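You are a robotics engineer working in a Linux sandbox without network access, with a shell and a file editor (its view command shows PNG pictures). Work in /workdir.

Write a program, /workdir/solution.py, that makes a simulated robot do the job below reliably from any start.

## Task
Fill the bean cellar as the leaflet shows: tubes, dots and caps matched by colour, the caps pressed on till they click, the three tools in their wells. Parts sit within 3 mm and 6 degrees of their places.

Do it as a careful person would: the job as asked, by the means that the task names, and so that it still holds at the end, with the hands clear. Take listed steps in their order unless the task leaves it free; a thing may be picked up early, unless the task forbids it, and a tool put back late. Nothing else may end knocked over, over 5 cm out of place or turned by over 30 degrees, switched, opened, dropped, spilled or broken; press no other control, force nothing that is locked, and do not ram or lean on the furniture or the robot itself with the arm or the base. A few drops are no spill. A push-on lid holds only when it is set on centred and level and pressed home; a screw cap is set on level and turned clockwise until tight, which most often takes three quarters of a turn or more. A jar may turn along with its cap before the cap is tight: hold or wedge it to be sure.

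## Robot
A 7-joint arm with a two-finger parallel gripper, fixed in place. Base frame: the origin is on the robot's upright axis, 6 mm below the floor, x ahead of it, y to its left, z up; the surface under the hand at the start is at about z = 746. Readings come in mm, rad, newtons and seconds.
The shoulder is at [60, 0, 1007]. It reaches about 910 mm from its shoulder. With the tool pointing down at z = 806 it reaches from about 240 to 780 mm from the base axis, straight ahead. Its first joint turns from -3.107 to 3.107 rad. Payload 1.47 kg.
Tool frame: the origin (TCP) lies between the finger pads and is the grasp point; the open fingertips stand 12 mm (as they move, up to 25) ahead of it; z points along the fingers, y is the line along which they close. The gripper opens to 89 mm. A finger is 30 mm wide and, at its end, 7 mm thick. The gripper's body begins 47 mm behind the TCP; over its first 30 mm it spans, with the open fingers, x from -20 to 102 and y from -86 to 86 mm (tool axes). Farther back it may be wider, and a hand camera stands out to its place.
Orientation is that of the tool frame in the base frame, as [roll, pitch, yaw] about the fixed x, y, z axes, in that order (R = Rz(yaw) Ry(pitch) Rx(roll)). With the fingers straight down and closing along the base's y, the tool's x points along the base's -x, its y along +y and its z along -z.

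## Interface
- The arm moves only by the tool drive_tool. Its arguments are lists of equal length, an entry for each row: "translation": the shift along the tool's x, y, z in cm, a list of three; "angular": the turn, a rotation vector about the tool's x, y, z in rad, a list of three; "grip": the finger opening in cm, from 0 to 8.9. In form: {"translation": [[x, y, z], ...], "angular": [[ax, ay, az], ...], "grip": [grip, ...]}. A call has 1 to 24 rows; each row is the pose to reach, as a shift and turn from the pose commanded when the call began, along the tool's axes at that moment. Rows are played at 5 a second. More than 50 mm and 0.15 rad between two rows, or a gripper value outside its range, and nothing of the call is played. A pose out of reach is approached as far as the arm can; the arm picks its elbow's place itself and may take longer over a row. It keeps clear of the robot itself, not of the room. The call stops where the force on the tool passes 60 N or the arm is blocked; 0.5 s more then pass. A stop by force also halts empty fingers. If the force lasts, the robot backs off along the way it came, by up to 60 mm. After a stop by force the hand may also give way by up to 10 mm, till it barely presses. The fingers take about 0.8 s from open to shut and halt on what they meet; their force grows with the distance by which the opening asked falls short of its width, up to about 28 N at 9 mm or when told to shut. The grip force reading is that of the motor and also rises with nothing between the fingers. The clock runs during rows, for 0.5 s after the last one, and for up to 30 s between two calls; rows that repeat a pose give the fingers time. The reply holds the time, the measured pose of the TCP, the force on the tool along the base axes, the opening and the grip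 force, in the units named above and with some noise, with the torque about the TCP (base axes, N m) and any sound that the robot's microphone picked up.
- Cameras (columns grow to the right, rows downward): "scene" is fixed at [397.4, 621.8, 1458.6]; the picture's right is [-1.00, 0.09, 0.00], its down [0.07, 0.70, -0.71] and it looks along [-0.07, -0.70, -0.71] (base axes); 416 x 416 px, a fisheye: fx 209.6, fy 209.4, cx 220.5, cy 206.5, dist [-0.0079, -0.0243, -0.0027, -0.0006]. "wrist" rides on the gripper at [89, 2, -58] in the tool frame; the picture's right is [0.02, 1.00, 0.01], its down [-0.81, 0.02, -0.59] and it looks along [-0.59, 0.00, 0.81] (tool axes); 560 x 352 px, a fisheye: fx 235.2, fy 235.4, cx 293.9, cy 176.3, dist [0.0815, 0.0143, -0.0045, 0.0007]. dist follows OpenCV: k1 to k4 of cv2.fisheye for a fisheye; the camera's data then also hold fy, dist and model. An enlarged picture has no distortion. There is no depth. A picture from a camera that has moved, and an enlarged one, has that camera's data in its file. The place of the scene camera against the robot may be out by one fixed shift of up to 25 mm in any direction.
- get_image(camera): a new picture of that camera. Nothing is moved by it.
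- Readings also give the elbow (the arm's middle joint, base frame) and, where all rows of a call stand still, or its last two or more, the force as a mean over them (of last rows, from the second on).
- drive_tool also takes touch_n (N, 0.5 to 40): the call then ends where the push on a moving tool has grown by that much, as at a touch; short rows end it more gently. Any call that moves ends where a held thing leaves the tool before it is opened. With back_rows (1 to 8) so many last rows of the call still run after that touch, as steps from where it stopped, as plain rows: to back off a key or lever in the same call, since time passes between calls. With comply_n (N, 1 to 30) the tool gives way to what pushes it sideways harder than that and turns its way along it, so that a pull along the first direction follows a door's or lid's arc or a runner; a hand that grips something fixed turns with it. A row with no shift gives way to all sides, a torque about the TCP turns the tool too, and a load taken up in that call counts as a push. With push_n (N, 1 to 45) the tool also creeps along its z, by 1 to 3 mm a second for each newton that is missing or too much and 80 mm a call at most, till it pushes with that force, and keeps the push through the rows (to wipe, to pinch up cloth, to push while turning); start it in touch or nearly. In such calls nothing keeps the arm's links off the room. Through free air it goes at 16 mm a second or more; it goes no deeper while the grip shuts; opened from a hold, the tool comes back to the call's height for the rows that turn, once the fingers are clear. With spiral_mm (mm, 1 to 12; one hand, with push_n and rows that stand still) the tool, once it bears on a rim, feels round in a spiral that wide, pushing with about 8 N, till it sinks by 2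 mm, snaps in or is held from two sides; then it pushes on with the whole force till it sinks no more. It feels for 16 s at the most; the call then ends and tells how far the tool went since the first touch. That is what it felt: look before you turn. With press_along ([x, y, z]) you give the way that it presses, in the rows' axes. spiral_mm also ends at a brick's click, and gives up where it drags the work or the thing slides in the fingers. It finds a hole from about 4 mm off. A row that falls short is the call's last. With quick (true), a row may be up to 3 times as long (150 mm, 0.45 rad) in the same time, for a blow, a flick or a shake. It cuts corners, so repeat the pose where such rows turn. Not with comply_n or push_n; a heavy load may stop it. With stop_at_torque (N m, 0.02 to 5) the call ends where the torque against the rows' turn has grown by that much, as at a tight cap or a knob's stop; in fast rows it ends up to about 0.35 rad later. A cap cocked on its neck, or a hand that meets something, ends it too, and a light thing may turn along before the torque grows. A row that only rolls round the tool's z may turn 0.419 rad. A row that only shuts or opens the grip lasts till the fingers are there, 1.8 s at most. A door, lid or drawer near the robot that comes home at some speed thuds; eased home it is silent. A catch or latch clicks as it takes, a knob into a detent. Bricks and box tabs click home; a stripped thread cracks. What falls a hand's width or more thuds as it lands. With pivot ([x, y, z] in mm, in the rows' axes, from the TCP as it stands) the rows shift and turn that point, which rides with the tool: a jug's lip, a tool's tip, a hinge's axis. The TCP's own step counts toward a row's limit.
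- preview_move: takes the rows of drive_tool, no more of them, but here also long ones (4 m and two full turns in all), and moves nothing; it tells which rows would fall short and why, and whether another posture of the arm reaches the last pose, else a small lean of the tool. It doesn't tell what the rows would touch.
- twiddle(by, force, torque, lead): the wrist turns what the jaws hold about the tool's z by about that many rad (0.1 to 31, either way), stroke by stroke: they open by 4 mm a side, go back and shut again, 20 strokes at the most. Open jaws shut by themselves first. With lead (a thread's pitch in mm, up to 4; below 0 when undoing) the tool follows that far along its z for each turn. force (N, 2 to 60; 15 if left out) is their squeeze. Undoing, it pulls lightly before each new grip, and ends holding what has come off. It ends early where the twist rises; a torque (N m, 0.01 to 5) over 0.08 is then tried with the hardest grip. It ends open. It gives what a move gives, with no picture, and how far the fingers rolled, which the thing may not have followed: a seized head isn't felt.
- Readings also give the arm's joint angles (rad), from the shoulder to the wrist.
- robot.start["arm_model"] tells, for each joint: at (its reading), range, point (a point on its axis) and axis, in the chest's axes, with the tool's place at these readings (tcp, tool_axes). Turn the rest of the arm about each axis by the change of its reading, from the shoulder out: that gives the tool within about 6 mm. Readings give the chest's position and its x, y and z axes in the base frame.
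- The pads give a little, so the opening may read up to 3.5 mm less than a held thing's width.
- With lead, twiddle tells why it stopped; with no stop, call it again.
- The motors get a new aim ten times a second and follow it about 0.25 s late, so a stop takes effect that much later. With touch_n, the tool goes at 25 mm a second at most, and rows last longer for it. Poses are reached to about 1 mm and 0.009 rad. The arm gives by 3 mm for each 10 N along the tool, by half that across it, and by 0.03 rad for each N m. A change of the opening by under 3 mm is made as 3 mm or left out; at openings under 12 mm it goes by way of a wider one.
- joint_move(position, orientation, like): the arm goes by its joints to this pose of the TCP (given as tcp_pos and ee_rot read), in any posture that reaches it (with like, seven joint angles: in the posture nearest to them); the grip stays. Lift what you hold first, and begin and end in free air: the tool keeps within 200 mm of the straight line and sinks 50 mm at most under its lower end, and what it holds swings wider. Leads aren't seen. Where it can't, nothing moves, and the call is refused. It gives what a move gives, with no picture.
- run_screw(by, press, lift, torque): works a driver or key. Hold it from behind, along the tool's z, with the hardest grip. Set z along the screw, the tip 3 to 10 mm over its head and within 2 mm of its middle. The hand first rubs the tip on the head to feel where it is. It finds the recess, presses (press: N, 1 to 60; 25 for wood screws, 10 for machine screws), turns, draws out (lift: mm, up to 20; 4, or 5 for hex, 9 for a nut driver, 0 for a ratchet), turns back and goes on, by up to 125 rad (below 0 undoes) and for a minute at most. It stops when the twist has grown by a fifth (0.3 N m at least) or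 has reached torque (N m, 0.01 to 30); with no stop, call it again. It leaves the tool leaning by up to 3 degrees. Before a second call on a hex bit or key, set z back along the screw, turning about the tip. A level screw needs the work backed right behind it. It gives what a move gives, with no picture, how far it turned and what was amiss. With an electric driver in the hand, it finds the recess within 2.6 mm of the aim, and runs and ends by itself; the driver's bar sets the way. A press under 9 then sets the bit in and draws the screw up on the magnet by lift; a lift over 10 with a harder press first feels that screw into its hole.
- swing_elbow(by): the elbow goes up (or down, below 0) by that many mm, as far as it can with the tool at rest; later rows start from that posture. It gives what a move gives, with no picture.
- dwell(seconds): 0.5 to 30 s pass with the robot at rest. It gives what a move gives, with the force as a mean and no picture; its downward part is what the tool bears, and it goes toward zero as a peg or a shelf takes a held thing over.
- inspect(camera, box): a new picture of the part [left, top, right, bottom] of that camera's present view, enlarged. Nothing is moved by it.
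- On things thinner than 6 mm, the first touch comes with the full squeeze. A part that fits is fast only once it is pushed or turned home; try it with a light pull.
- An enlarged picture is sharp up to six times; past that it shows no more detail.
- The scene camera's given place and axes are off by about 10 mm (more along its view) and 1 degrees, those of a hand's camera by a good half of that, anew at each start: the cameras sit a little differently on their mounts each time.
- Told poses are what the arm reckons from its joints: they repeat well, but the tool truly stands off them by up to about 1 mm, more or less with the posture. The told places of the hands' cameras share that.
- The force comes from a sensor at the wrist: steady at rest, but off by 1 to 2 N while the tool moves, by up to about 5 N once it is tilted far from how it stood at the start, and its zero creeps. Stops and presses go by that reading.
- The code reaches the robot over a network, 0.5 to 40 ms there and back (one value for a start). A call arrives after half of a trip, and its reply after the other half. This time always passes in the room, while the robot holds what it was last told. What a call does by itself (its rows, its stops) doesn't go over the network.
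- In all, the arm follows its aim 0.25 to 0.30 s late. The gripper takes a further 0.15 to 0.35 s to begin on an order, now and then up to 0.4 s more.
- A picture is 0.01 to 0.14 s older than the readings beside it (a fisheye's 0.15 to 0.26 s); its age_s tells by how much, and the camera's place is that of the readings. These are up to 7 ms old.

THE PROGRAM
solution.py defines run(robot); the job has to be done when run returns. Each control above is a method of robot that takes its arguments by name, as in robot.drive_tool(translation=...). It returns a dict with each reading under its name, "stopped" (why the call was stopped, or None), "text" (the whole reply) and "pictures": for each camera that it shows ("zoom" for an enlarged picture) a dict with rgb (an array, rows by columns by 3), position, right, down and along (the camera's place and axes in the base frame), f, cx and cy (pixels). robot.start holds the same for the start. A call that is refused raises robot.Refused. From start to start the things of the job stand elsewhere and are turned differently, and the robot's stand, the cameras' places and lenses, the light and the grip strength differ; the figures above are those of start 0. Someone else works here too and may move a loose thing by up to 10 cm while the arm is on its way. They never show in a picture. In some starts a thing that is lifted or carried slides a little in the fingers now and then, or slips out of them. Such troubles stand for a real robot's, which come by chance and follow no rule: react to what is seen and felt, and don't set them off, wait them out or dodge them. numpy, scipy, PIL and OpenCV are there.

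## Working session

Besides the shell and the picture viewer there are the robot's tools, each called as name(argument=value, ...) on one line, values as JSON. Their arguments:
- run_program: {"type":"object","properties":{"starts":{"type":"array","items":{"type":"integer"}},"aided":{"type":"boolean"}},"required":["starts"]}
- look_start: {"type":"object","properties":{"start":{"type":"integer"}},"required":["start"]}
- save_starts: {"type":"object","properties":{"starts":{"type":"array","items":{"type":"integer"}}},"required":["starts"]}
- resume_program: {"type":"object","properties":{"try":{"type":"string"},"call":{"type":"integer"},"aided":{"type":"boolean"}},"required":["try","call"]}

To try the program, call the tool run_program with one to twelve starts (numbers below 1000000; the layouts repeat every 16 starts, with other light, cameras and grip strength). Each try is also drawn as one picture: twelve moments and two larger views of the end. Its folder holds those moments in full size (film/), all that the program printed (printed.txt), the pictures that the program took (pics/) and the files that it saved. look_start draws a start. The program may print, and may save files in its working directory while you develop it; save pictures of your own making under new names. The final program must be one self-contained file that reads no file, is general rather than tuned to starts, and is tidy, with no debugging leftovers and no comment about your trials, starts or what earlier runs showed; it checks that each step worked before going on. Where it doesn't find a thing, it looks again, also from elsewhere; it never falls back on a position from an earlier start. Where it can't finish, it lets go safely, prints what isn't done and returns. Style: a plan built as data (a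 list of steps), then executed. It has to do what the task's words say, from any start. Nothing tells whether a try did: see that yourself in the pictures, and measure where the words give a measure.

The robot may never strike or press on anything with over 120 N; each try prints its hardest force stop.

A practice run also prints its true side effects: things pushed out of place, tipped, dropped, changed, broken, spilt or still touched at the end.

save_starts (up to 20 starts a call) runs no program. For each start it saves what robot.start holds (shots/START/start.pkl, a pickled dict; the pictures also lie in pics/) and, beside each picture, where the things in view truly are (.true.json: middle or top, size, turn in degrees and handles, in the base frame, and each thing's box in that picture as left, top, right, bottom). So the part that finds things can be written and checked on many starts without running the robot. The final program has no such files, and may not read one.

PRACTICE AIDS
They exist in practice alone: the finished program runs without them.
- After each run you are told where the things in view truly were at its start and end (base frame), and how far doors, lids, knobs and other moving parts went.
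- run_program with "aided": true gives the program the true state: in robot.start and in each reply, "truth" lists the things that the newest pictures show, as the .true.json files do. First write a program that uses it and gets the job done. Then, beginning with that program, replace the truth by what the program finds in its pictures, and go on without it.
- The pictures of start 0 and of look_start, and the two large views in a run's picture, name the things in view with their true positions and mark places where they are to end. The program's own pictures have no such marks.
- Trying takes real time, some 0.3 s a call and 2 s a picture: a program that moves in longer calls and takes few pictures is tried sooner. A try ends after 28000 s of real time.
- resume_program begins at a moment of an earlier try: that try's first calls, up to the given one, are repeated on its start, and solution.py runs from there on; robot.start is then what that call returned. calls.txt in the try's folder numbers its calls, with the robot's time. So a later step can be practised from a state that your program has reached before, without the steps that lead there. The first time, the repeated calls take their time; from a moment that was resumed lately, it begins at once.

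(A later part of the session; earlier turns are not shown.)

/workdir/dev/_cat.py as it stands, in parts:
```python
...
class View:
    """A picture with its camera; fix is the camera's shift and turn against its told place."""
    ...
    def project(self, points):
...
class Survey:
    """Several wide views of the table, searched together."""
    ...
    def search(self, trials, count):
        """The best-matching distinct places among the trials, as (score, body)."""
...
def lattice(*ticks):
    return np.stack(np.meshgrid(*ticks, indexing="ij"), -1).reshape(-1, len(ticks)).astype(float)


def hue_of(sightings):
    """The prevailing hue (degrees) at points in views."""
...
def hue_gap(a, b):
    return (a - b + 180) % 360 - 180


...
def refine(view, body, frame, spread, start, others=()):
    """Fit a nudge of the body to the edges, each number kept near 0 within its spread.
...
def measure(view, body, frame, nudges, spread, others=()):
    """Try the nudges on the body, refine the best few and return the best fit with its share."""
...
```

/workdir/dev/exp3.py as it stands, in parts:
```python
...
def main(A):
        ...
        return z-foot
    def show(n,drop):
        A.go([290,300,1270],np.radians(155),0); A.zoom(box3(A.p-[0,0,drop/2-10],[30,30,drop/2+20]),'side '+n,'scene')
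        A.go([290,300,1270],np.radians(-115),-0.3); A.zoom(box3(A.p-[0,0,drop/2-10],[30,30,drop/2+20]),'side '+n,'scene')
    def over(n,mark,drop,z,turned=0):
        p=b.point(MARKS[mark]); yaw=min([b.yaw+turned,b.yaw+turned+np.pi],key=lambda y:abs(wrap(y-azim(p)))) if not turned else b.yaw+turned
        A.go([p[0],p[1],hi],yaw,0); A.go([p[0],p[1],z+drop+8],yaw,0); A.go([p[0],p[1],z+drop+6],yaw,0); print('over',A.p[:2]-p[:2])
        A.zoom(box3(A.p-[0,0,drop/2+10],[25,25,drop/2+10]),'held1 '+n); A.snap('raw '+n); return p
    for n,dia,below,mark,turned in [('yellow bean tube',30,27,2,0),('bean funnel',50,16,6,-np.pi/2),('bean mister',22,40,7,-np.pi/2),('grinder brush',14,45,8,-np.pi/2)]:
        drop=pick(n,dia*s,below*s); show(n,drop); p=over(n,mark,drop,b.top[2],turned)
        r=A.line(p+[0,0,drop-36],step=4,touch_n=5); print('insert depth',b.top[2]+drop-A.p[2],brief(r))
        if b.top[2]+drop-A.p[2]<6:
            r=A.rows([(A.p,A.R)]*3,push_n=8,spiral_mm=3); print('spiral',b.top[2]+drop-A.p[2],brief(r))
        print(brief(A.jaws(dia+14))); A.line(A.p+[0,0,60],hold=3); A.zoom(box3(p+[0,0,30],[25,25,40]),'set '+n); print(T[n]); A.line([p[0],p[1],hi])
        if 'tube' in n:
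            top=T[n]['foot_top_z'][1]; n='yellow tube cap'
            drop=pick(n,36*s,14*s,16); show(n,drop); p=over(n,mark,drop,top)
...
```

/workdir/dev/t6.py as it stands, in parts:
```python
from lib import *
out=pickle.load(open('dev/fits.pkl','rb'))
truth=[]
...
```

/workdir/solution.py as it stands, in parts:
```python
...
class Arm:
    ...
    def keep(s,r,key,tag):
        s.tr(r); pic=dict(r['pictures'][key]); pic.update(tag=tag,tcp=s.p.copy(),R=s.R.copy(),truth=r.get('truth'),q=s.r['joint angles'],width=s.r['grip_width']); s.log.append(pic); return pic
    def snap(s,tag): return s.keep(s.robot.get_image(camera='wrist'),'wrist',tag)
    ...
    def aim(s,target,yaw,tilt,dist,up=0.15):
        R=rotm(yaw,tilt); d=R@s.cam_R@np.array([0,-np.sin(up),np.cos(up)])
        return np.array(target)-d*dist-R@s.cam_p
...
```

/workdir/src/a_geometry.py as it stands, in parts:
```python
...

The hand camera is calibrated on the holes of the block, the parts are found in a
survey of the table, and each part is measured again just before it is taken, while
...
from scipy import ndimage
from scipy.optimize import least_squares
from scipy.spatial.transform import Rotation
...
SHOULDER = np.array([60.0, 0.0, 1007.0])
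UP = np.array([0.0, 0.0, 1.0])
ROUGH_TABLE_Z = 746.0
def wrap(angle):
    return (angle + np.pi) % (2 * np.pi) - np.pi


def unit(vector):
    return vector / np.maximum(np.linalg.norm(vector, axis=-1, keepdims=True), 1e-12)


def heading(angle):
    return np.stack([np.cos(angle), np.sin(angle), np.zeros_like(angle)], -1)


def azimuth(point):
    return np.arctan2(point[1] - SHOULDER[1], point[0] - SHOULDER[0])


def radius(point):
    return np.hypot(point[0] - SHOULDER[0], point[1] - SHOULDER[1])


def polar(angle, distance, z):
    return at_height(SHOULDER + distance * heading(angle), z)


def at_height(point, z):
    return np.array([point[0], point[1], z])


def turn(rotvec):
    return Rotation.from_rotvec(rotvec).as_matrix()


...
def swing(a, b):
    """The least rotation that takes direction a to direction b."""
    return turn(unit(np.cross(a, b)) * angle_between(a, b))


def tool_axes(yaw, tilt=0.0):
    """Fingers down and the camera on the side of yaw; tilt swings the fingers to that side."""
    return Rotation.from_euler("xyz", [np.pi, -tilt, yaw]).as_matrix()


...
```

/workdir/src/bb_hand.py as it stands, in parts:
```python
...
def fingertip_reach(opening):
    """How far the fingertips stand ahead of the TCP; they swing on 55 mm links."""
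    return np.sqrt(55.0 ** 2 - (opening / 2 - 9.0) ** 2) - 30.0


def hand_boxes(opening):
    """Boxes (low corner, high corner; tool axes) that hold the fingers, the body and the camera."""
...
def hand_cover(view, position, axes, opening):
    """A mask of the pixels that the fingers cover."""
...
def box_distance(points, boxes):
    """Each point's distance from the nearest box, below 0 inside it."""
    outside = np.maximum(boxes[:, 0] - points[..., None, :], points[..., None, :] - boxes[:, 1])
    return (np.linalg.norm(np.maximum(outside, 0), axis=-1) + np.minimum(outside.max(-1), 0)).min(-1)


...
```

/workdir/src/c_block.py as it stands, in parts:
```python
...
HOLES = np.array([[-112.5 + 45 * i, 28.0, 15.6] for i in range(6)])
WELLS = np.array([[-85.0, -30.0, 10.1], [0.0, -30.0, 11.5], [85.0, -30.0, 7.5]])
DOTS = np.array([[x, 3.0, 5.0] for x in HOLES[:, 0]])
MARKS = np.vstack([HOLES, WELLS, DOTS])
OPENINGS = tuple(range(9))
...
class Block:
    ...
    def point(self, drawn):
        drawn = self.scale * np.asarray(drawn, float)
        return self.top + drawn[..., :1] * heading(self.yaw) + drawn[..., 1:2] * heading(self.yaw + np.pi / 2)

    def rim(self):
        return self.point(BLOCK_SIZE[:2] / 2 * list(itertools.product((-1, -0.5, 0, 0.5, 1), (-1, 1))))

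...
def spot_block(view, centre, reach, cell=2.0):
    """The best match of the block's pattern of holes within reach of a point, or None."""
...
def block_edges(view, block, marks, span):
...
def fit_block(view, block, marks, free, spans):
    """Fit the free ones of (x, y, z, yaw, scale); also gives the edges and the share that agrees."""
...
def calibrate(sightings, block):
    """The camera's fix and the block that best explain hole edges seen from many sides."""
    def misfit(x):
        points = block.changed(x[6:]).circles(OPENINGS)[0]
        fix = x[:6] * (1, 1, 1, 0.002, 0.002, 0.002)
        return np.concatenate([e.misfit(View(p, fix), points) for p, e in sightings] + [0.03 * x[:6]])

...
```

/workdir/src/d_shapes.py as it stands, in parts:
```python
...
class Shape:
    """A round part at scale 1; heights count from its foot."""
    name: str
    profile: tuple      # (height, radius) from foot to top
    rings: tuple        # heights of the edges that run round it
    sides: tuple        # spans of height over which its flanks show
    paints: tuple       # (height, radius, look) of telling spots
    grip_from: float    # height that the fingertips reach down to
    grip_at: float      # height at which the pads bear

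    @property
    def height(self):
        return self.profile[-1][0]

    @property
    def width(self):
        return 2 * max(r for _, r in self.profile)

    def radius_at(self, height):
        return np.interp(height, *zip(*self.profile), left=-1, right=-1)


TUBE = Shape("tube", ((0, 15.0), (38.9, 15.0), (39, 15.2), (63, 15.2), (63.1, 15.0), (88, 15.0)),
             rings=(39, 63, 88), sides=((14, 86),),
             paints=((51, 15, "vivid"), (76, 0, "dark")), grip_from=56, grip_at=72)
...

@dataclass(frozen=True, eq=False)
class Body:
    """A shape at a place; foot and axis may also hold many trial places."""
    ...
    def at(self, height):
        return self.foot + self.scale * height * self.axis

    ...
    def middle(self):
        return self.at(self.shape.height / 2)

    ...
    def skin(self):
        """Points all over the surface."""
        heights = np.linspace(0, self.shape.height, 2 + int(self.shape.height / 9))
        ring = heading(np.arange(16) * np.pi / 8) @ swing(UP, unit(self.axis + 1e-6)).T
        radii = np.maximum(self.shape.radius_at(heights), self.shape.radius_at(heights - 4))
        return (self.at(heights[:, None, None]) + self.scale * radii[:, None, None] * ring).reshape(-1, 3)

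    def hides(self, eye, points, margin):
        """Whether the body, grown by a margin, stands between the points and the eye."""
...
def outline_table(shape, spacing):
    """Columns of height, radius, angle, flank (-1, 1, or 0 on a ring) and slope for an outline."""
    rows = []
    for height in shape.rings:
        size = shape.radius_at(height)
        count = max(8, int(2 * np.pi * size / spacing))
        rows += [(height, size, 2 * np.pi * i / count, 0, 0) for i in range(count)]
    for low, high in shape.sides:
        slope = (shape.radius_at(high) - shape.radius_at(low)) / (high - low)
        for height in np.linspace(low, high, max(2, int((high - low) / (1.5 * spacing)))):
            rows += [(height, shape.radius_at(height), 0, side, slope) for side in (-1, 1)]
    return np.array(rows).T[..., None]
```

```bash
cd /workdir; python3 - <<'EOF'
s=open('src/d_shapes.py').read()
a=s.index('TUBE = Shape'); b=s.index('@dataclass(frozen=True, eq=False)')
s=s[:a]+'''TUBE = Shape("tube", ((0, 15.0), (88, 15.0)),
             rings=((40, 15.2), (64, 15.2), (88, 15.0), (88, 13.7)), sides=((14, 86),),
             paints=((52, 15, "vivid"), (76, 0, "dark")), grip_from=54, grip_at=71)
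CAP = Shape("cap", ((0, 17.9), (12, 17.9), (16.5, 16.25), (18, 0.1)),
            rings=((0, 17.9), (16.5, 16.25)), sides=((1, 12),),
            paints=((17, 10, "vivid"), (17, -10, "vivid")), grip_from=2.5, grip_at=8)
FUNNEL = Shape("funnel", ((0, 9.5), (28, 9.5), (50, 25.0), (60, 25.0)),
               rings=((0, 9.5), (50, 25.0), (60, 25.0), (60, 24.1)), sides=((2, 27), (51, 59)),
               paints=((60, 10, "grey"), (60, -14, "grey")), grip_from=36, grip_at=55)
MISTER = Shape("mister", ((0, 10.0), (1.5, 11.0), (50, 11.0), (52.5, 9.0), (52.6, 7.5), (64, 7.5), (64.1, 5.4),
                          (73, 5.4), (74, 4.9)),
               rings=((1.5, 11.0), (50, 11.0), (64, 7.5), (74, 4.9)), sides=((3, 48), (65, 73)),
               paints=((32, 6, "pale"), (69, 0, "dark")), grip_from=31, grip_at=41)
BRUSH = Shape("brush", ((0, 7.0), (62, 7.0), (62.1, 7.4), (84, 9.7)),
              rings=((0, 7.0), (50, 7.3), (62, 7.3), (84, 9.3)), sides=((2, 61), (64, 83)),
              paints=((80, 0, "dark"), (72, 3, "dark"), (45, 3, "warm")), grip_from=46, grip_at=80)


'''+s[b:]
s=s.replace('''    for height in shape.rings:
        size = shape.radius_at(height)
''','''    for height, size in shape.rings:
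''').replace("# heights of the edges that run round it","# (height, radius) of the edges that run round it")
open('src/d_shapes.py','w').write(s)
s=open('src/c_block.py').read()
s=s.replace("[0.03 * x[:6]]","[0.15 * x[:6]]")
open('src/c_block.py','w').write(s)
EOF
cat > src/g_arm.py <<'EOF'
# ---------------------------------------------------------------- the arm

FULL_OPENING = 89.0
MAX_ROWS = 24


class Trouble(Exception):
    """A step did not go as planned."""


def within_reach(position, axes):
    """Whether the wrist, 247 mm behind the TCP and 76 mm to its side, is in the arm's range."""
    flange = position - 247.0 * axes[:, 2] - SHOULDER
    along = flange @ axes[:, 2]
    stretch = np.hypot(along, np.linalg.norm(flange - along * axes[:, 2]) - 76.0)
    roll = wrap(np.arctan2(axes[1, 1], axes[0, 1]) + np.pi / 2 - azimuth(position))
    return 190.0 < stretch < 632.0 and abs(roll) < 2.65


class Arm:
    """Moves in the base frame, and pictures from the hand's camera."""

    def __init__(self, robot):
        self.robot = robot
        self.opening = FULL_OPENING
        self.sounds = []
        self.fix = np.zeros(6)
        self.read(robot.start)
        self.lens = robot.start["pictures"]["wrist"]
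        view = View(self.lens)
        self.camera_place = (view.eye - self.position) @ self.axes
        self.camera_axes = self.axes.T @ view.axes

    def read(self, reply, commanded=None):
        """Take in a reply.  Rows count from the commanded pose, so that is tracked as the aim."""
        self.position = np.array(reply["tcp_pos"], float)
        self.axes = Rotation.from_euler("xyz", reply["ee_rot"]).as_matrix()
        self.width = reply["grip_width"]
        self.force = np.array(reply.get("mean force", reply["contact_force"]), float)
        self.joints = reply["joint angles"]
        if reply.get("heard"):
            self.sounds.append(str(reply["heard"]))
        if commanded is None:
            self.aim, self.aim_axes, self.aim_readings = self.position, self.axes, 1
        else:
            moved = np.linalg.norm(commanded[0] - self.aim) > 3
            self.aim_readings = min(self.aim_readings + moved, 5)
            gain = moved / self.aim_readings
            error = Rotation.from_matrix(self.axes @ commanded[1].T).as_rotvec()
            self.aim = commanded[0] + gain * (self.position - commanded[0])
            self.aim_axes = turn(gain * error) @ commanded[1]

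    def play(self, poses, **options):
        """Run through the poses; tells whether the last one was reached without a stop."""
        for first in range(0, len(poses), MAX_ROWS):
            rows = poses[first:first + MAX_ROWS]
            reply = self.robot.drive_tool(
                translation=[((p - self.aim) @ self.aim_axes / 10).tolist() for p, _ in rows],
                angular=[Rotation.from_matrix(self.aim_axes.T @ a).as_rotvec().tolist() for _, a in rows],
                grip=[float(self.opening) / 10] * len(rows), **options)
            arrived = not reply["stopped"] and "out of reach" not in reply["text"]
            self.read(reply, rows[-1] if arrived and "push_n" not in options else None)
            if not arrived:
                return False
        return True

    def line(self, position, axes=None, step=30.0, rest=0, **options):
        """Go straight, at most step mm a row, and stay there for rest more rows."""
        rotvec = Rotation.from_matrix((self.aim_axes if axes is None else axes) @ self.aim_axes.T).as_rotvec()
        count = int(np.ceil(max(np.linalg.norm(position - self.aim) / step, np.linalg.norm(rotvec) / 0.1, 1)))
        poses = [(self.aim + share * (position - self.aim), turn(share * rotvec) @ self.aim_axes)
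                 for share in np.arange(1, count + 1) / count]
        return self.play(poses + poses[-1:] * rest, **options)

    def rise(self, z, **options):
        return self.aim[2] >= z or self.line(at_height(self.aim, z), **options)

    def travel(self, position, axes, rest=2):
        """Go round the shoulder, rolling the wrist the way that its range allows."""
        def coordinates(place, frame):
            roll, pitch, yaw = Rotation.from_matrix(frame).as_euler("xyz")
            return np.array([azimuth(place), radius(place), place[2],
                             roll % (2 * np.pi), pitch, wrap(yaw - azimuth(place))])

        start = coordinates(self.aim, self.aim_axes)
        change = coordinates(position, axes) - start
        length = np.linalg.norm([change[0] * max(start[1], radius(position)), *change[1:3]])
        rolling = np.hypot(abs(change[0] + change[5]) + abs(change[3]), change[4])
        count = int(np.ceil(max(length / 42, rolling / 0.13, 1)))
        shares = np.cumsum([0.3, 0.7] + [1.0] * (count - 1) + [0.7, 0.3]) / (count + 1)
        poses = [(polar(*c[:3]), Rotation.from_euler("xyz", [c[3], c[4], c[5] + c[0]]).as_matrix())
                 for c in start + shares[:, None] * change]
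        return self.play(poses + poses[-1:] * rest)

    def unwind(self, position, axes):
        """Go to a high pose by the joints, with the elbow up and the wrist rolled the short way."""
        angles = Rotation.from_matrix(axes).as_euler("xyz")
        like = [azimuth(position), 0.0, 0.0, 1.8, 0.0, 1.3, -wrap(angles[2] - azimuth(position))]
        self.read(self.robot.joint_move(position=position.tolist(), orientation=angles.tolist(),
                                        like=[float(angle) for angle in like]))

    def set_opening(self, opening):
        self.opening = np.clip(opening, 0.0, FULL_OPENING)
        self.play([(self.aim, self.aim_axes)] * 2)

    def eye_at(self, position, axes):
        return position + axes @ self.camera_place

    def facing_pose(self, target, axes, distance):
        """The tool's pose that has the target at this distance, in the free part of the picture."""
        return target - axes @ (distance * self.camera_axes @ (0.0, -0.15, 0.99) + self.camera_place), axes

    def snapshot(self):
        return self.view_of(self.robot.get_image(camera="wrist")["pictures"]["wrist"])

    def close_up(self, points):
        """An enlarged picture of the part of the view that holds these points."""
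        right, down, along = (self.axes @ self.camera_axes).T
        view = View({**self.lens, "position": self.eye_at(self.position, self.axes),
                     "right": right, "down": down, "along": along}, self.fix)
        pixels = view.project(points)
        low = np.clip(pixels.min(0) - 10, 0, view.size - 40)
        high = np.clip(pixels.max(0) + 10, low + 40, view.size)
        box = [int(value) for value in (*low, *high)]
        return self.view_of(self.robot.inspect(camera="wrist", box=box)["pictures"]["zoom"])

    def view_of(self, picture):
        hand = (self.position, self.axes, self.width)
        return View({**picture, "hand": hand, "covered": hand_cover(View(picture, self.fix), *hand)}, self.fix)


EOF
cat > src/h_job.py <<'EOF'
# ---------------------------------------------------------------- the job

WELL_DEPTH = 28.0       # at scale 1, as the next two
CAP_OVERLAP = 12.0
RESTING_HEIGHTS = (0.0, 5.0, 16.0)  # on the table, in a board's well, on a board
LOOK_HEIGHT = 145.0     # of the TCP over the table
CARRY_HEIGHT = 230.0
SURVEY_HEIGHT = 315.0
SURVEY_POSES = ((-0.8, 440), (-0.5, 600), (-0.25, 440), (0.0, 560), (0.3, 440), (0.55, 600), (0.85, 440))


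@dataclass(frozen=True)
class Step:
    """Put one part in its place: by the dot of its colour, or in a well."""
    shape: Shape
    colour: str = None
    well: int = None

    def __str__(self):
        return f"{self.colour} {self.shape.name}" if self.colour else self.shape.name


PLAN = ([Step(TUBE, colour) for colour in HUES] + [Step(CAP, colour) for colour in HUES]
        + [Step(FUNNEL, well=0), Step(MISTER, well=1), Step(BRUSH, well=2)])


@dataclass(frozen=True)
class Grasp:
    """How to take a part: the tool's axes, the TCP's offset from its foot, and the fingers' opening."""
    axes: np.ndarray
    offset: np.ndarray
    opening: float


def upright_grasp(body, yaw, tilt, gap):
    axes = swing(UP, body.axis) @ tool_axes(yaw, tilt)
    width = body.scale * body.shape.width
    tips = body.scale * body.shape.grip_from
    aside = np.clip((body.scale * body.shape.grip_at - tips) * np.sin(tilt), -8, 8)
    if body.shape is CAP:
        aside = np.clip(40 * tilt, -6, 6)
    tips += (15 - abs(aside)) * abs(np.sin(tilt))
    return Grasp(axes, tips * body.axis - axes @ (-aside, 0.0, fingertip_reach(width)), width + 2 * gap)


def clearance(position, axes, opening, points):
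    """The hand's least distance from the points, on its straight way down to a pose."""
    near = points[np.linalg.norm((points - position)[:, :2], axis=1) < 150]
    near = near[near[:, 2] > position[2] - 45]
    if not len(near):
        return 50.0
    local = (near - position - np.array([0, 15, 30, 50])[:, None, None] * UP) @ axes
    return box_distance(local, hand_boxes(opening)).min()


def colour_names(hues):
    """Give each hue a different one of the colour names."""
    gaps = np.nan_to_num(hue_gap(np.array(hues)[:, None], np.array(list(HUES.values()))), nan=90)
    return [list(HUES)[column] for column in linear_sum_assignment(gaps ** 2)[1]]


class Job:
    def __init__(self, robot):
        self.arm = Arm(robot)
        self.block = None
        self.holes = {}     # colour -> its hole in the block's drawing
        self.bodies = {}    # step -> where its part stands
        self.hues = {}      # step -> its part's hue
        self.done = []
        self.held = None    # the part in the hand, in the tool's axes

    # -- getting about

    def height(self, over_table):
        return (self.block.table_z if self.block else ROUGH_TABLE_Z) + over_table

    def go(self, position, axes):
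        if not self.arm.travel(position, axes):
            self.check_grip()
            self.arm.rise(self.height(SURVEY_HEIGHT))
            self.arm.unwind(polar(azimuth(position), 480, self.height(SURVEY_HEIGHT)), axes)
            if not self.arm.travel(position, axes):
                raise Trouble("the arm did not get there")

    def go_over(self, position, axes):
        """Rise, travel above everything and come down to a pose."""
        level = max(self.height(CARRY_HEIGHT), position[2])
        self.arm.rise(self.height(CARRY_HEIGHT))
        self.go(at_height(position, level), axes)
        if level > position[2] and not self.arm.line(position, rest=2):
            raise Trouble("the way down was blocked")

    def others(self, step):
        return [body for other, body in self.bodies.items() if other != step]

    def obstacles(self, step):
        top = self.block.point(lattice(np.linspace(-140, 140, 29), np.linspace(-57.5, 57.5, 9)))
        return np.vstack([top] + [body.skin() for body in self.others(step)])

    # -- the block

    def find_block(self):
        arm = self.arm
        bearing = azimuth(arm.position)
        block = spot_block(View(arm.lens), at_height(arm.position, self.height(40)), 560)
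        arm.rise(self.height(330))
        arm.unwind(polar(bearing, 460, self.height(340)), tool_axes(bearing, 0.3))
        bearings = sorted(np.arange(-1.8, 1.9, 0.45), key=lambda angle: abs(angle - bearing))
        while True:
            if block:
                self.go(*arm.facing_pose(block.top, tool_axes(azimuth(block.top), 0.55), 300))
                view = arm.close_up(block.rim())
                block = spot_block(view, block.top, 220)
                if block and fit_block(view, block, OPENINGS, (0, 1, 3, 4), (4, 2))[2] > 0.6:
                    return block, view
            if not bearings:
                raise Trouble("the block was not found")
            bearing = bearings.pop(0)
            self.go(polar(bearing, 480, self.height(340)), tool_axes(bearing, 0.55))
            block = spot_block(arm.snapshot(), at_height(arm.position, self.height(40)), 450)

    def study_block(self):
        """Look at the block from many sides, which also tells how the camera sits on the hand."""
        arm = self.arm
        block, view = self.find_block()
        views = [view]
        for roll, tilt, distance, along in ((1.4, 0.0, 280, -30), (2.4, 0.0, 190, 50), (0.5, 0.0, 190, -50),
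                                            (-1.0, 0.0, 190, 50), (-2.4, 0.0, 190, -50), (-1.4, 0.5, 300, 0)):
            axes = tool_axes(azimuth(block.top) + roll, tilt)
            pose = arm.facing_pose(block.point((along, 0)), axes, distance)
            if within_reach(*pose):
                self.go(*pose)
                views.append(arm.close_up(block.rim()))
        sightings = []
        for view in views:
            seen = spot_block(view, block.top, 220)
            if seen:
                sightings.append((view.picture, fit_block(view, seen, OPENINGS, (0, 1, 3, 4), (4, 2))[1]))
        fix, block, _ = calibrate(sightings, block)
        sightings = [(v.picture, block_edges(View(v.picture, fix), block, OPENINGS, 1.5)) for v in views]
        arm.fix, self.block, misfit = calibrate(sightings, block)
        if misfit > 1.0:
            raise Trouble("the views of the block do not agree")
        views = [View(view.picture, arm.fix) for view in views]
        hues = [hue_of([(view, self.block.point(dot[None])) for view in views]) for dot in DOTS]
        self.holes = dict(zip(colour_names(hues), HOLES))

    def seat(self, step):
        """The part of a step as it is to end."""
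        scale = self.block.scale
        foot = self.block.point(self.holes[step.colour] if step.colour else WELLS[step.well])
        lift = TUBE.height - CAP_OVERLAP if step.shape is CAP else 0.0
        return Body(step.shape, scale, foot + scale * (lift - WELL_DEPTH) * UP)

    def follow_block(self, view, hiders):
        """Measure the block anew by the dots and holes that show."""
        marks = [i for i, mark in enumerate(self.block.point(MARKS))
                 if not any(body.hides(view.eye, mark[None], 3.0)[0] for body in hiders)]
        block, _, share = fit_block(view, self.block, marks, (0, 1, 3), (4, 2, 1.2))
        if share > 0.6:
            self.block = block
        return share > 0.6

    # -- the parts on the table

    def survey(self):
        views = []
        for offset, distance in SURVEY_POSES:
            bearing = azimuth(self.block.top) + offset
            self.go(polar(bearing, distance, self.height(SURVEY_HEIGHT)), tool_axes(bearing, 0.57))
            views.append(self.arm.snapshot())
        survey = Survey(views)
        ground = lattice(np.arange(-900, 1000, 5), np.arange(-900, 900, 5), [self.height(0)])
        ground = ground[(np.abs(radius(ground.T) - 570) < 310)
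                        & (np.abs(wrap(azimuth(ground.T) - azimuth(self.block.top))) < 1.3)]
        for shape in (CAP, FUNNEL, TUBE, MISTER, BRUSH):
            steps = [step for step in PLAN if step.shape is shape]
            trials = Body(shape, self.block.scale, ground + (16 if shape is CAP else 2.5) * UP)
            found = [body for _, body in survey.search(trials, len(steps))]
            hues = [survey.hue(body) for body in found]
            if steps[0].colour:
                steps = [Step(shape, colour) for colour in colour_names(hues)]
            self.bodies.update(zip(steps, found))
            self.hues.update(zip(steps, hues))

    def examine(self, step, expected):
        """Measure a standing part near where it is expected; None where it is not there."""
        view = self.arm.close_up(expected.skin())
        ticks = np.arange(-6, 6.1, 1.5)
        body, share = measure(view, expected, np.eye(3), lattice(ticks, ticks, (-4, 0, 4), [0], [0]),
                              np.array([10, 10, 10, 0.3, 0.3]), self.others(step))
        if share < 0.5:
            return None, view
        return body, view

    def rested(self, step, body, view):
        """The body measured again, given that it stands at the nearest resting height."""
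        z = min((self.height(body.scale * h) for h in RESTING_HEIGHTS), key=lambda z: abs(z - body.foot[2]))
        sight = body.middle - view.eye
        guess = replace(body, foot=body.foot + sight * (z - body.foot[2]) / sight[2], axis=UP)
        return refine(view, guess, np.eye(3), np.array([10, 10, 0.05, 0.1, 0.1]), np.full(5, 0.01),
                      self.others(step))[0]

    # -- taking a part

    def placing_yaw(self, step, held, tilt):
        """The cost and the yaw of the best way to hold a part over its seat."""
        seat = self.seat(step)
        points = np.vstack([np.zeros((1, 3))] + [body.skin() for other, body in self.bodies.items()
                            if other != step and np.linalg.norm((body.foot - seat.foot)[:2]) > 10])
        options = []
        for angle in np.arange(0, 2 * np.pi, np.pi / 6):
            axes = tool_axes(self.block.yaw + angle, tilt)
            position = seat.foot - axes @ held.foot
            if not (within_reach(position, axes) and within_reach(at_height(position, self.height(CARRY_HEIGHT)), axes)):
                continue
            room = clearance(position, axes, held.scale * held.shape.width + 10, points)
            roll = abs(wrap(self.block.yaw + angle - azimuth(position)))
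            options.append((5 * max(0, 4 - room) - min(room, 10) + roll + 4 * max(0, roll - 2.2), self.block.yaw + angle))
        return min(options, default=(np.inf, None))

    def choose_grasp(self, step):
        body, points = self.bodies[step], self.obstacles(step)
        options = []
        for tilt in (0.0, 0.1, 0.2, -0.15, 0.3, 0.4, 0.5, 0.6, 0.7):
            if options and min(options, key=lambda option: option[0])[0] < 30 * abs(tilt) - 20:
                break
            model = upright_grasp(body, 0.0, tilt, 0.0)
            placing, _ = self.placing_yaw(step, replace(body, foot=-model.offset @ model.axes), tilt)
            for roll, gap in itertools.product(np.arange(-2.4, 2.41, 0.15), (7.0, 4.0)):
                grasp = upright_grasp(body, azimuth(body.foot) + roll, tilt, gap)
                position = body.foot + grasp.offset
                if not all(within_reach(at_height(position, z), grasp.axes)
                           for z in (position[2], self.height(CARRY_HEIGHT))):
                    continue
                room = clearance(position, grasp.axes, grasp.opening, points)
                cost = 5 * max(0, 4 - room) - min(room, 10) + 1.5 * (7 - gap) + abs(roll) + 30 * abs(tilt)
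                options.append((cost + placing, grasp))
        cost, grasp = min(options, key=lambda option: option[0], default=(np.inf, None))
        if not np.isfinite(cost):
            raise Trouble("it is out of reach")
        return grasp

    def take(self, step):
        arm = self.arm
        grasp = self.choose_grasp(step)
        arm.opening = grasp.opening
        self.go_over(at_height(self.bodies[step].foot + grasp.offset, self.height(LOOK_HEIGHT)), grasp.axes)
        body, view = self.examine(step, self.bodies[step])
        if body is None:
            raise Trouble("it is no longer where it was")
        body = self.bodies[step] = self.rested(step, body, view)
        position = body.foot + grasp.offset
        arm.line(at_height(position, body.at(body.shape.height)[2] + 38))
        if not arm.line(position, step=5.0, touch_n=8) and arm.position[2] - position[2] > 2.5:
            raise Trouble("the fingers met something on the way down")
        width = body.scale * body.shape.width
        arm.set_opening(width - 12)
        if abs(arm.width - width + 1) > 3.5:
            raise Trouble("the fingers did not close on it")
        held = body.moved(arm.axes.T, -arm.position @ arm.axes)
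        self.held = replace(held, foot=held.foot * (1, 0, 1), axis=unit(held.axis * (1, 0, 1)))
        del self.bodies[step]
        arm.line(arm.aim + 20 * body.axis, step=7.0)

    def check_grip(self):
        if self.held and self.arm.width < self.held.scale * self.held.shape.width - 7:
            self.held = None
            raise Trouble("it slipped out of the fingers")

    def in_hand(self):
        return self.held.moved(self.arm.axes, self.arm.position)

    def gauge_held(self, view):
        """Measure how the part sits in the fingers, where it may have slid or swivelled."""
        arm, body = self.arm, self.in_hand()
        across = unit(np.cross(body.axis, arm.axes[:, 1]))
        frame = np.column_stack([across, np.cross(body.axis, across), body.axis])
        kept, kept_share = refine(view, body, frame, np.array([0.5, 0.5, 0.15, 1.0, 1.5]), np.full(5, 0.01))
        nudges = lattice(np.arange(-9, 9.1, 1.5), [0], np.arange(-24, 9.1, 1.5), [0], np.arange(-24, 24.1, 2))
        slid, slid_share = measure(view, body, frame, nudges, np.array([5, 0.5, 10, 1.0, 10]))
        if max(kept_share, slid_share) < 0.35:
            raise Trouble("it does not show in the fingers")
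        body = slid if slid_share > kept_share + 0.06 else kept
        self.held = body.moved(arm.axes.T, -arm.position @ arm.axes)

    # -- setting a part down

    def pose_for(self, foot, axes):
        """The pose near these axes at which the held part stands upright on a point."""
        axes = swing(axes @ self.held.axis, UP) @ axes
        return foot - axes @ self.held.foot, axes

    def mouth(self, step):
        """Where the part's foot is as it starts to go in or on."""
        return self.seat(step).foot + self.block.scale * (CAP_OVERLAP if step.shape is CAP else WELL_DEPTH) * UP

    def carry(self, step):
        arm = self.arm
        tilt = np.arcsin(self.held.axis[0])
        _, yaw = self.placing_yaw(step, self.held, tilt)
        position, axes = self.pose_for(self.mouth(step), tool_axes(yaw, tilt))
        self.go_over(at_height(position, self.height(CARRY_HEIGHT)), axes)
        self.check_grip()
        self.gauge_held(arm.close_up(self.in_hand().skin()))
        self.follow_block(arm.close_up(self.block.rim()), [self.in_hand(), *self.others(step)])
        arm.line(*self.pose_for(self.mouth(step) + 25 * UP, axes))
        arm.line(*self.pose_for(self.mouth(step) + 6 * UP, axes), step=5.0, rest=2, touch_n=5)

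    def line_up(self, step):
        arm = self.arm
        self.check_grip()
        around = at_height(self.mouth(step), self.block.top[2]) + 55 * heading(np.arange(8) * np.pi / 4)
        view = arm.close_up(np.vstack([self.in_hand().skin(), around]))
        self.gauge_held(view)
        self.follow_block(view, [self.in_hand(), *self.others(step)])

    def depth(self, step):
        return self.mouth(step)[2] - self.in_hand().foot[2]

    def enter(self, step):
        """Tap at the mouth, and in a small ring round it, till the part goes in."""
        arm = self.arm
        offsets = [np.zeros(3)] * 2 + list(0.7 * heading(np.arange(6) * np.pi / 3))
        for count, offset in enumerate(offsets):
            if count < 2:
                self.line_up(step)
            arm.line(*self.pose_for(self.mouth(step) + offset + 2 * UP, arm.aim_axes))
            arm.line(arm.aim - 7 * UP, step=0.8, touch_n=2.5)
            if self.depth(step) > 3:
                return
            arm.line(arm.aim + 2.5 * UP, rest=2)
        arm.line(*self.pose_for(self.mouth(step), arm.aim_axes))
        arm.play([(arm.aim, arm.aim_axes)] * 3, push_n=8, spiral_mm=4, press_along=(-UP @ arm.aim_axes).tolist())
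        if self.depth(step) < 3:
            raise Trouble("it did not go in")

    def let_go(self):
        self.arm.set_opening(self.held.scale * self.held.shape.width + 10)
        self.held = None

    def press(self, step):
        """Press a cap home with the shut fingers."""
        arm, seat = self.arm, self.seat(step)
        top = seat.at(CAP.height) + fingertip_reach(0.0) * UP
        axes = swing(arm.aim_axes[:, 2], -UP) @ arm.aim_axes
        arm.line(top + 25 * UP, axes)
        arm.set_opening(0.0)
        arm.line(top - 2 * UP, step=2.0, touch_n=5)
        arm.line(top - 14 * UP, step=1.0, touch_n=35)
        arm.rise(top[2] + 45, rest=2)

    def place(self, step):
        arm = self.arm
        self.carry(step)
        arm.sounds.clear()
        self.enter(step)
        rest = self.in_hand().foot[2] - self.seat(step).foot[2]
        if step.shape is CAP:
            arm.line(arm.aim - (rest + 3) * UP, step=1.0, touch_n=12)
        else:
            arm.line(arm.aim - (rest - 0.3) * UP, step=3.0, touch_n=8)
        self.bodies[step] = self.in_hand()
        self.let_go()
        arm.rise(self.height(LOOK_HEIGHT + 15), rest=2)
        if step.shape is CAP and not arm.sounds:
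            self.press(step)
        body, _ = self.examine(step, self.seat(step))
        if body is None or np.linalg.norm(body.middle - self.seat(step).middle) > 3:
            raise Trouble("it does not sit in its place")
        self.bodies[step] = self.seat(step)


def run(robot):
    job = Job(robot)
    job.study_block()
    job.survey()
    for step in PLAN:
        job.take(step)
        job.place(step)
        job.done.append(step)
EOF
sed -i 's/^from scipy.optimize import least_squares/from scipy.optimize import least_squares, linear_sum_assignment/' src/a_geometry.py
cat > dev/dbg.py <<'EOF'


# ======== practice harness (not part of the final program)
import pickle as _pk, traceback as _tb, time as _time
_G = dict(job=None, truth={}, fits=[], n=0, clock=0., step=None, ev=[], taps=0)
_f = open('trace.txt', 'w')
np.set_printoptions(precision=2, suppress=True, linewidth=200)
def _log(*a): print('[%d %.0fs]' % (_G['n'], _G['clock']), *a, file=_f, flush=True)
def _name(step):
    return {'tube': '%s bean tube' % step.colour, 'cap': '%s tube cap' % step.colour, 'funnel': 'bean funnel', 'mister': 'bean mister', 'brush': 'grinder brush'}[step.shape.name]
def _tr(step):
    t = _G['truth'].get(_name(step)) if step else None
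    return '' if not t else 'T%s tilt %s' % (t['centre'], t['tilt'])
class _Spy:
    def __init__(s, r): s.r = r; s.start = r.start; s.Refused = r.Refused
    def __getattr__(s, name):
        def call(**kw):
            _G['n'] += 1
            try: r = getattr(s.r, name)(**kw)
            except Exception as e: _log(name, 'REFUSED', e); raise
            for t in r.get('truth') or []: _G['truth'][t['name']] = t
            if 'tcp_pos' in r:
                _G['clock'] = r['clock']
                extra = [l[:110] for l in r['text'].split('\n') if not l.startswith(('clock', 'tcp_pos', 'ee_rot', 'contact_f', 'mean f', 'wrist_t', 'grip_w', 'finger_f', 'joint', 'elbow', 'chest'))]
                extra = [l.replace('the force on the tool changed by as much as was asked', 'TOUCH').split('; the commanded')[0] for l in extra]
                _log('  ', name[:5], len(kw.get('grip', [])), {k: v for k, v in kw.items() if k.endswith(('_n', '_mm'))} or '', r['tcp_pos'], 'F', r['contact_force'], 'w', r['grip_width'], r['finger_force'], 'q3 %.1f q7 %.1f' % (r['joint angles'][2], r['joint angles'][6]), *extra, _tr(_G['step']))
                for l in extra:
                    if 'TOUCH' not in l and l != 'heard: snap': _G['ev'].append('%d:%s' % (_G['n'], l[:50]))
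            return r
        return call
def _hook(owner, name, after=None):
    old = globals()[name] if owner is None else getattr(owner, name, None)
    if old is None: return
    def new(*a, **k):
        if owner is not None:
            if len(a) > 1 and isinstance(a[1], Step): _G['step'] = a[1]
            _G['job'] = a[0]
            if after is None: _log(name.upper(), *[x for x in a[1:] if isinstance(x, Step)])
        try: r = old(*a, **k)
        except Trouble as e:
            if not hasattr(e, 'seen'): e.seen = 1; _log('TROUBLE', name, e); _G['ev'].append('%d:%s %s!' % (_G['n'], _G['step'], e))
            raise
        if after: after(r, *a)
        return r
    if owner is None: globals()[name] = new
    else: setattr(owner, name, new)
def _m(r, view, body, frame, nudges, spread, others=()):
    enc = lambda b: (b.shape.name, b.scale, b.foot, b.axis)
    _G['fits'].append(dict(n=_G['n'], step=str(_G['step']), pic={k: v for k, v in view.picture.items() if k not in ('rgb', 'covered')}, fix=_G['job'].arm.fix, guess=enc(body), fit=enc(r[0]), share=r[1], others=[enc(o) for o in others], held=_G['job'].held is not None, truth=_G['truth'].get(_name(_G['step'])) if _G['step'] else None))
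    _log('measure', 'share %.2f' % r[1], 'd', (r[0].at(body.shape.grip_at) - body.at(body.shape.grip_at)) @ frame, 'axis', np.degrees((r[0].axis - body.axis) @ frame)[:2], 'mid', r[0].middle, _tr(_G['step']))
_hook(None, 'measure', _m)
_hook(None, 'calibrate', lambda r, *a: _log('calibrate', len(a[0]), r[0][:3], np.degrees(r[0][3:]), r[1], r[2]))
_oldsearch = Survey.search
def _search(self, trials, count, *a, **k):
    r = _oldsearch(self, trials, count + 1, *a, **k); _log('search', trials.shape.name, [('%.2f' % s, b.middle.round().tolist(), round(np.degrees(b.lean))) for s, b in r]); return r[:count]
Survey.search = _search
for _n in ('study_block', 'survey', 'take', 'carry', 'enter', 'press', 'let_go', 'place', 'seek', 'recover', 'set_upright', 'set_aside', 'perform', 'final_check'): _hook(Job, _n)
_hook(Job, 'gauge_held', lambda r, j, *a: _log('held', j.held.foot, np.degrees(j.held.axis[:2]), 'mid', j.in_hand().middle))
_hook(Job, 'follow_block', lambda r, j, *a: _log('block', r, j.block.top, '%.2f' % np.degrees(j.block.yaw)))
_hook(Job, 'depth', lambda r, j, s: (_G.update(taps=_G['taps'] + (r < 3)), _log('depth %.2f' % r, 'off', (j.in_hand().foot - j.mouth(s)) @ j.arm.axes[:, :2])))
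_hook(Job, 'choose_grasp', lambda r, j, s, *a: _log('grasp euler', Rotation.from_matrix(r.axes).as_euler('xyz'), 'az %.2f' % azimuth(j.bodies[s].foot), 'open %.0f' % r.opening, 'room %.1f' % clearance(j.bodies[s].foot + r.offset, r.axes, r.opening, j.obstacles(s))))
_run = run
def run(robot):
    t0 = _time.time()
    try: _run(_Spy(robot))
    except Exception: _log(_tb.format_exc()); print('CRASH', _tb.format_exc()[-300:])
    _pk.dump(_G['fits'], open('fits.pkl', 'wb'))
    print('done', len(_G['job'].done), 'missed taps', _G['taps'], 'real %.0f' % (_time.time() - t0), ' ; '.join(_G['ev'])[:900])
EOF
cat > dev/mk.sh <<'EOF'
#!/bin/bash
cd /workdir
if [ "$1" = final ]; then cat src/*.py > solution.py; else cat src/*.py dev/dbg.py $1 > solution.py; fi
python3 -m py_compile solution.py && wc -l solution.py
EOF
chmod +x dev/mk.sh; mv src/bb_hand.py src/bw_hand.py; ls src; dev/mk.sh
```

```text
a_geometry.py
b_view.py
bw_hand.py
c_block.py
d_shapes.py
e_match.py
f_fit.py
g_arm.py
h_job.py
1189 solution.py
```

run_program(starts=[0,6], aided=true)

```text
start 0: the program ran to its end; ended at 344 s after 217 calls; force stops 0; side effects: none; picture: runs/009_start0/film.png
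truly, at the start (base frame, mm): bean cellar block middle [515.0, 309.0, 767.0], turned -31.0 degrees; red bean tube middle [603.0, 14.0, 796.0], turned 86.0 degrees; orange bean tube middle [170.0, 546.0, 791.0], turned -89.0 degrees; yellow bean tube middle [647.0, -34.0, 796.0], turned 27.0 degrees; green bean tube middle [612.0, 111.0, 796.0], turned 158.0 degrees; blue bean tube middle [559.0, 63.0, 796.0], turned 28.0 degrees; purple bean tube middle [656.0, 62.0, 796.0], turned 142.0 degrees; bean funnel middle [243.0, 399.0, 782.0], turned -109.0 degrees; bean mister middle [761.0, 89.0, 789.0], turned 71.0 degrees; grinder brush middle [693.0, 164.0, 794.0], turned -163.0 degrees; red tube cap middle [356.0, 528.0, 772.0], turned -49.0 degrees; orange tube cap middle [249.0, 501.0, 772.0], turned 112.0 degrees; yellow tube cap middle [299.0, 583.0, 772.0], turned -157.0 degrees; green tube cap middle [369.0, 441.0, 772.0], turned 124.0 degrees; blue tube cap middle [401.0, 500.0, 772.0], turned -26.0 degrees; purple tube cap middle [325.0, 484.0, 772.0], turned 91.0 degrees
truly, at the end (base frame, mm): bean cellar block middle [515.0, 309.0, 767.0], turned -31.0 degrees; red bean tube middle [431.0, 392.0, 803.0], turned 151.0 degrees; orange bean tube middle [471.0, 368.0, 803.0], turned 164.0 degrees; yellow bean tube middle [509.0, 345.0, 803.0], turned 0.0 degrees; green bean tube middle [548.0, 322.0, 803.0], turned 125.0 degrees; blue bean tube middle [587.0, 298.0, 803.0], turned -11.0 degrees; purple bean tube middle [626.0, 275.0, 803.0], turned 105.0 degrees; bean funnel middle [243.0, 399.0, 782.0], turned -109.0 degrees; bean mister middle [761.0, 89.0, 789.0], turned 71.0 degrees; grinder brush middle [693.0, 164.0, 794.0], turned -163.0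 degrees; red tube cap middle [431.0, 392.0, 845.0], turned 62.0 degrees; orange tube cap middle [470.0, 368.0, 845.0], turned 11.0 degrees; yellow tube cap middle [252.0, 520.0, 771.0], turned -162.0 degrees; green tube cap middle [369.0, 441.0, 771.0], turned 124.0 degrees; blue tube cap middle [401.0, 500.0, 771.0], turned -26.0 degrees; purple tube cap middle [325.0, 484.0, 771.0], turned 91.0 degrees
CRASH .py", line 1119, in run
    job.take(step)
    ~~~~~~~~^^^^^^
  File "solution.py", line 1160, in new
    try: r = old(*a, **k)
             ~~~^^^^^^^^^
  File "solution.py", line 1000, in take
    raise Trouble("the fingers did not close on it")
<run_path>.Trouble: the fingers did not close on it

done 8 missed taps 0 real 494 52:out of reach, approached as far as the arm can: ro ; 53:out of reach, approached as far as the arm can: ro ; 217:yellow cap the fingers did not close on it!

start 6: the program ran to its end; ended at 584 s after 377 calls; force stops 0; side effects: none; picture: runs/009_start6/film.png
truly, at the start (base frame, mm): bean cellar block middle [480.0, 198.0, 757.0], turned -4.0 degrees; red bean tube middle [851.0, 117.0, 786.0], turned 17.0 degrees; orange bean tube middle [199.0, 503.0, 781.0], turned 123.0 degrees; yellow bean tube middle [254.0, 568.0, 781.0], turned -135.0 degrees; green bean tube middle [809.0, 62.0, 786.0], turned -145.0 degrees; blue bean tube middle [757.0, 100.0, 786.0], turned -90.0 degrees; purple bean tube middle [799.0, 156.0, 786.0], turned 98.0 degrees; bean funnel middle [341.0, 467.0, 772.0], turned 49.0 degrees; bean mister middle [706.0, 139.0, 779.0], turned 159.0 degrees; grinder brush middle [740.0, -5.0, 784.0], turned -71.0 degrees; red tube cap middle [347.0, 339.0, 762.0], turned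 137.0 degrees; orange tube cap middle [316.0, 282.0, 762.0], turned -60.0 degrees; yellow tube cap middle [221.0, 409.0, 762.0], turned -46.0 degrees; green tube cap middle [246.0, 315.0, 762.0], turned 38.0 degrees; blue tube cap middle [299.0, 383.0, 762.0], turned 180.0 degrees; purple tube cap middle [178.0, 349.0, 762.0], turned -108.0 degrees
truly, at the end (base frame, mm): bean cellar block middle [480.0, 198.0, 757.0], turned -4.0 degrees; red bean tube middle [370.0, 234.0, 793.0], turned 38.0 degrees; orange bean tube middle [414.0, 230.0, 793.0], turned 46.0 degrees; yellow bean tube middle [459.0, 228.0, 793.0], turned 151.0 degrees; green bean tube middle [504.0, 225.0, 793.0], turned -145.0 degrees; blue bean tube middle [549.0, 222.0, 793.0], turned -103.0 degrees; purple bean tube middle [593.0, 219.0, 793.0], turned 82.0 degrees; bean funnel middle [374.0, 401.0, 783.0], turned 11.0 degrees; bean mister middle [706.0, 139.0, 779.0], turned 159.0 degrees; grinder brush middle [740.0, -5.0, 784.0], turned -71.0 degrees; red tube cap middle [370.0, 234.0, 833.0], turned 107.0 degrees; orange tube cap middle [414.0, 230.0, 833.0], turned -174.0 degrees; yellow tube cap middle [459.0, 228.0, 833.0], turned -118.0 degrees; green tube cap middle [504.0, 225.0, 833.0], turned -25.0 degrees; blue tube cap middle [549.0, 222.0, 833.0], turned 118.0 degrees; purple tube cap middle [593.0, 220.0, 834.0], turned 177.0 degrees
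CRASH position, level), axes)
    ~~~~~~~^^^^^^^^^^^^^^^^^^^^^^^^^^^^^^^^^^
  File "solution.py", line 819, in go
    self.check_grip()
    ~~~~~~~~~~~~~~~^^
  File "solution.py", line 1009, in check_grip
    raise Trouble("it slipped out of the fingers")
<run_path>.Trouble: it slipped out of the fingers

done 12 missed taps 17 real 894 202:the tool went since the first touch: [-3.4, -0.9,  ; 202:stopped in row 3: it sank and bears again, or is h ; 377:heard: thud ; 377:stopped in row 8: the held thing left the tool ; 377:funnel it slipped out of the fingers!
```

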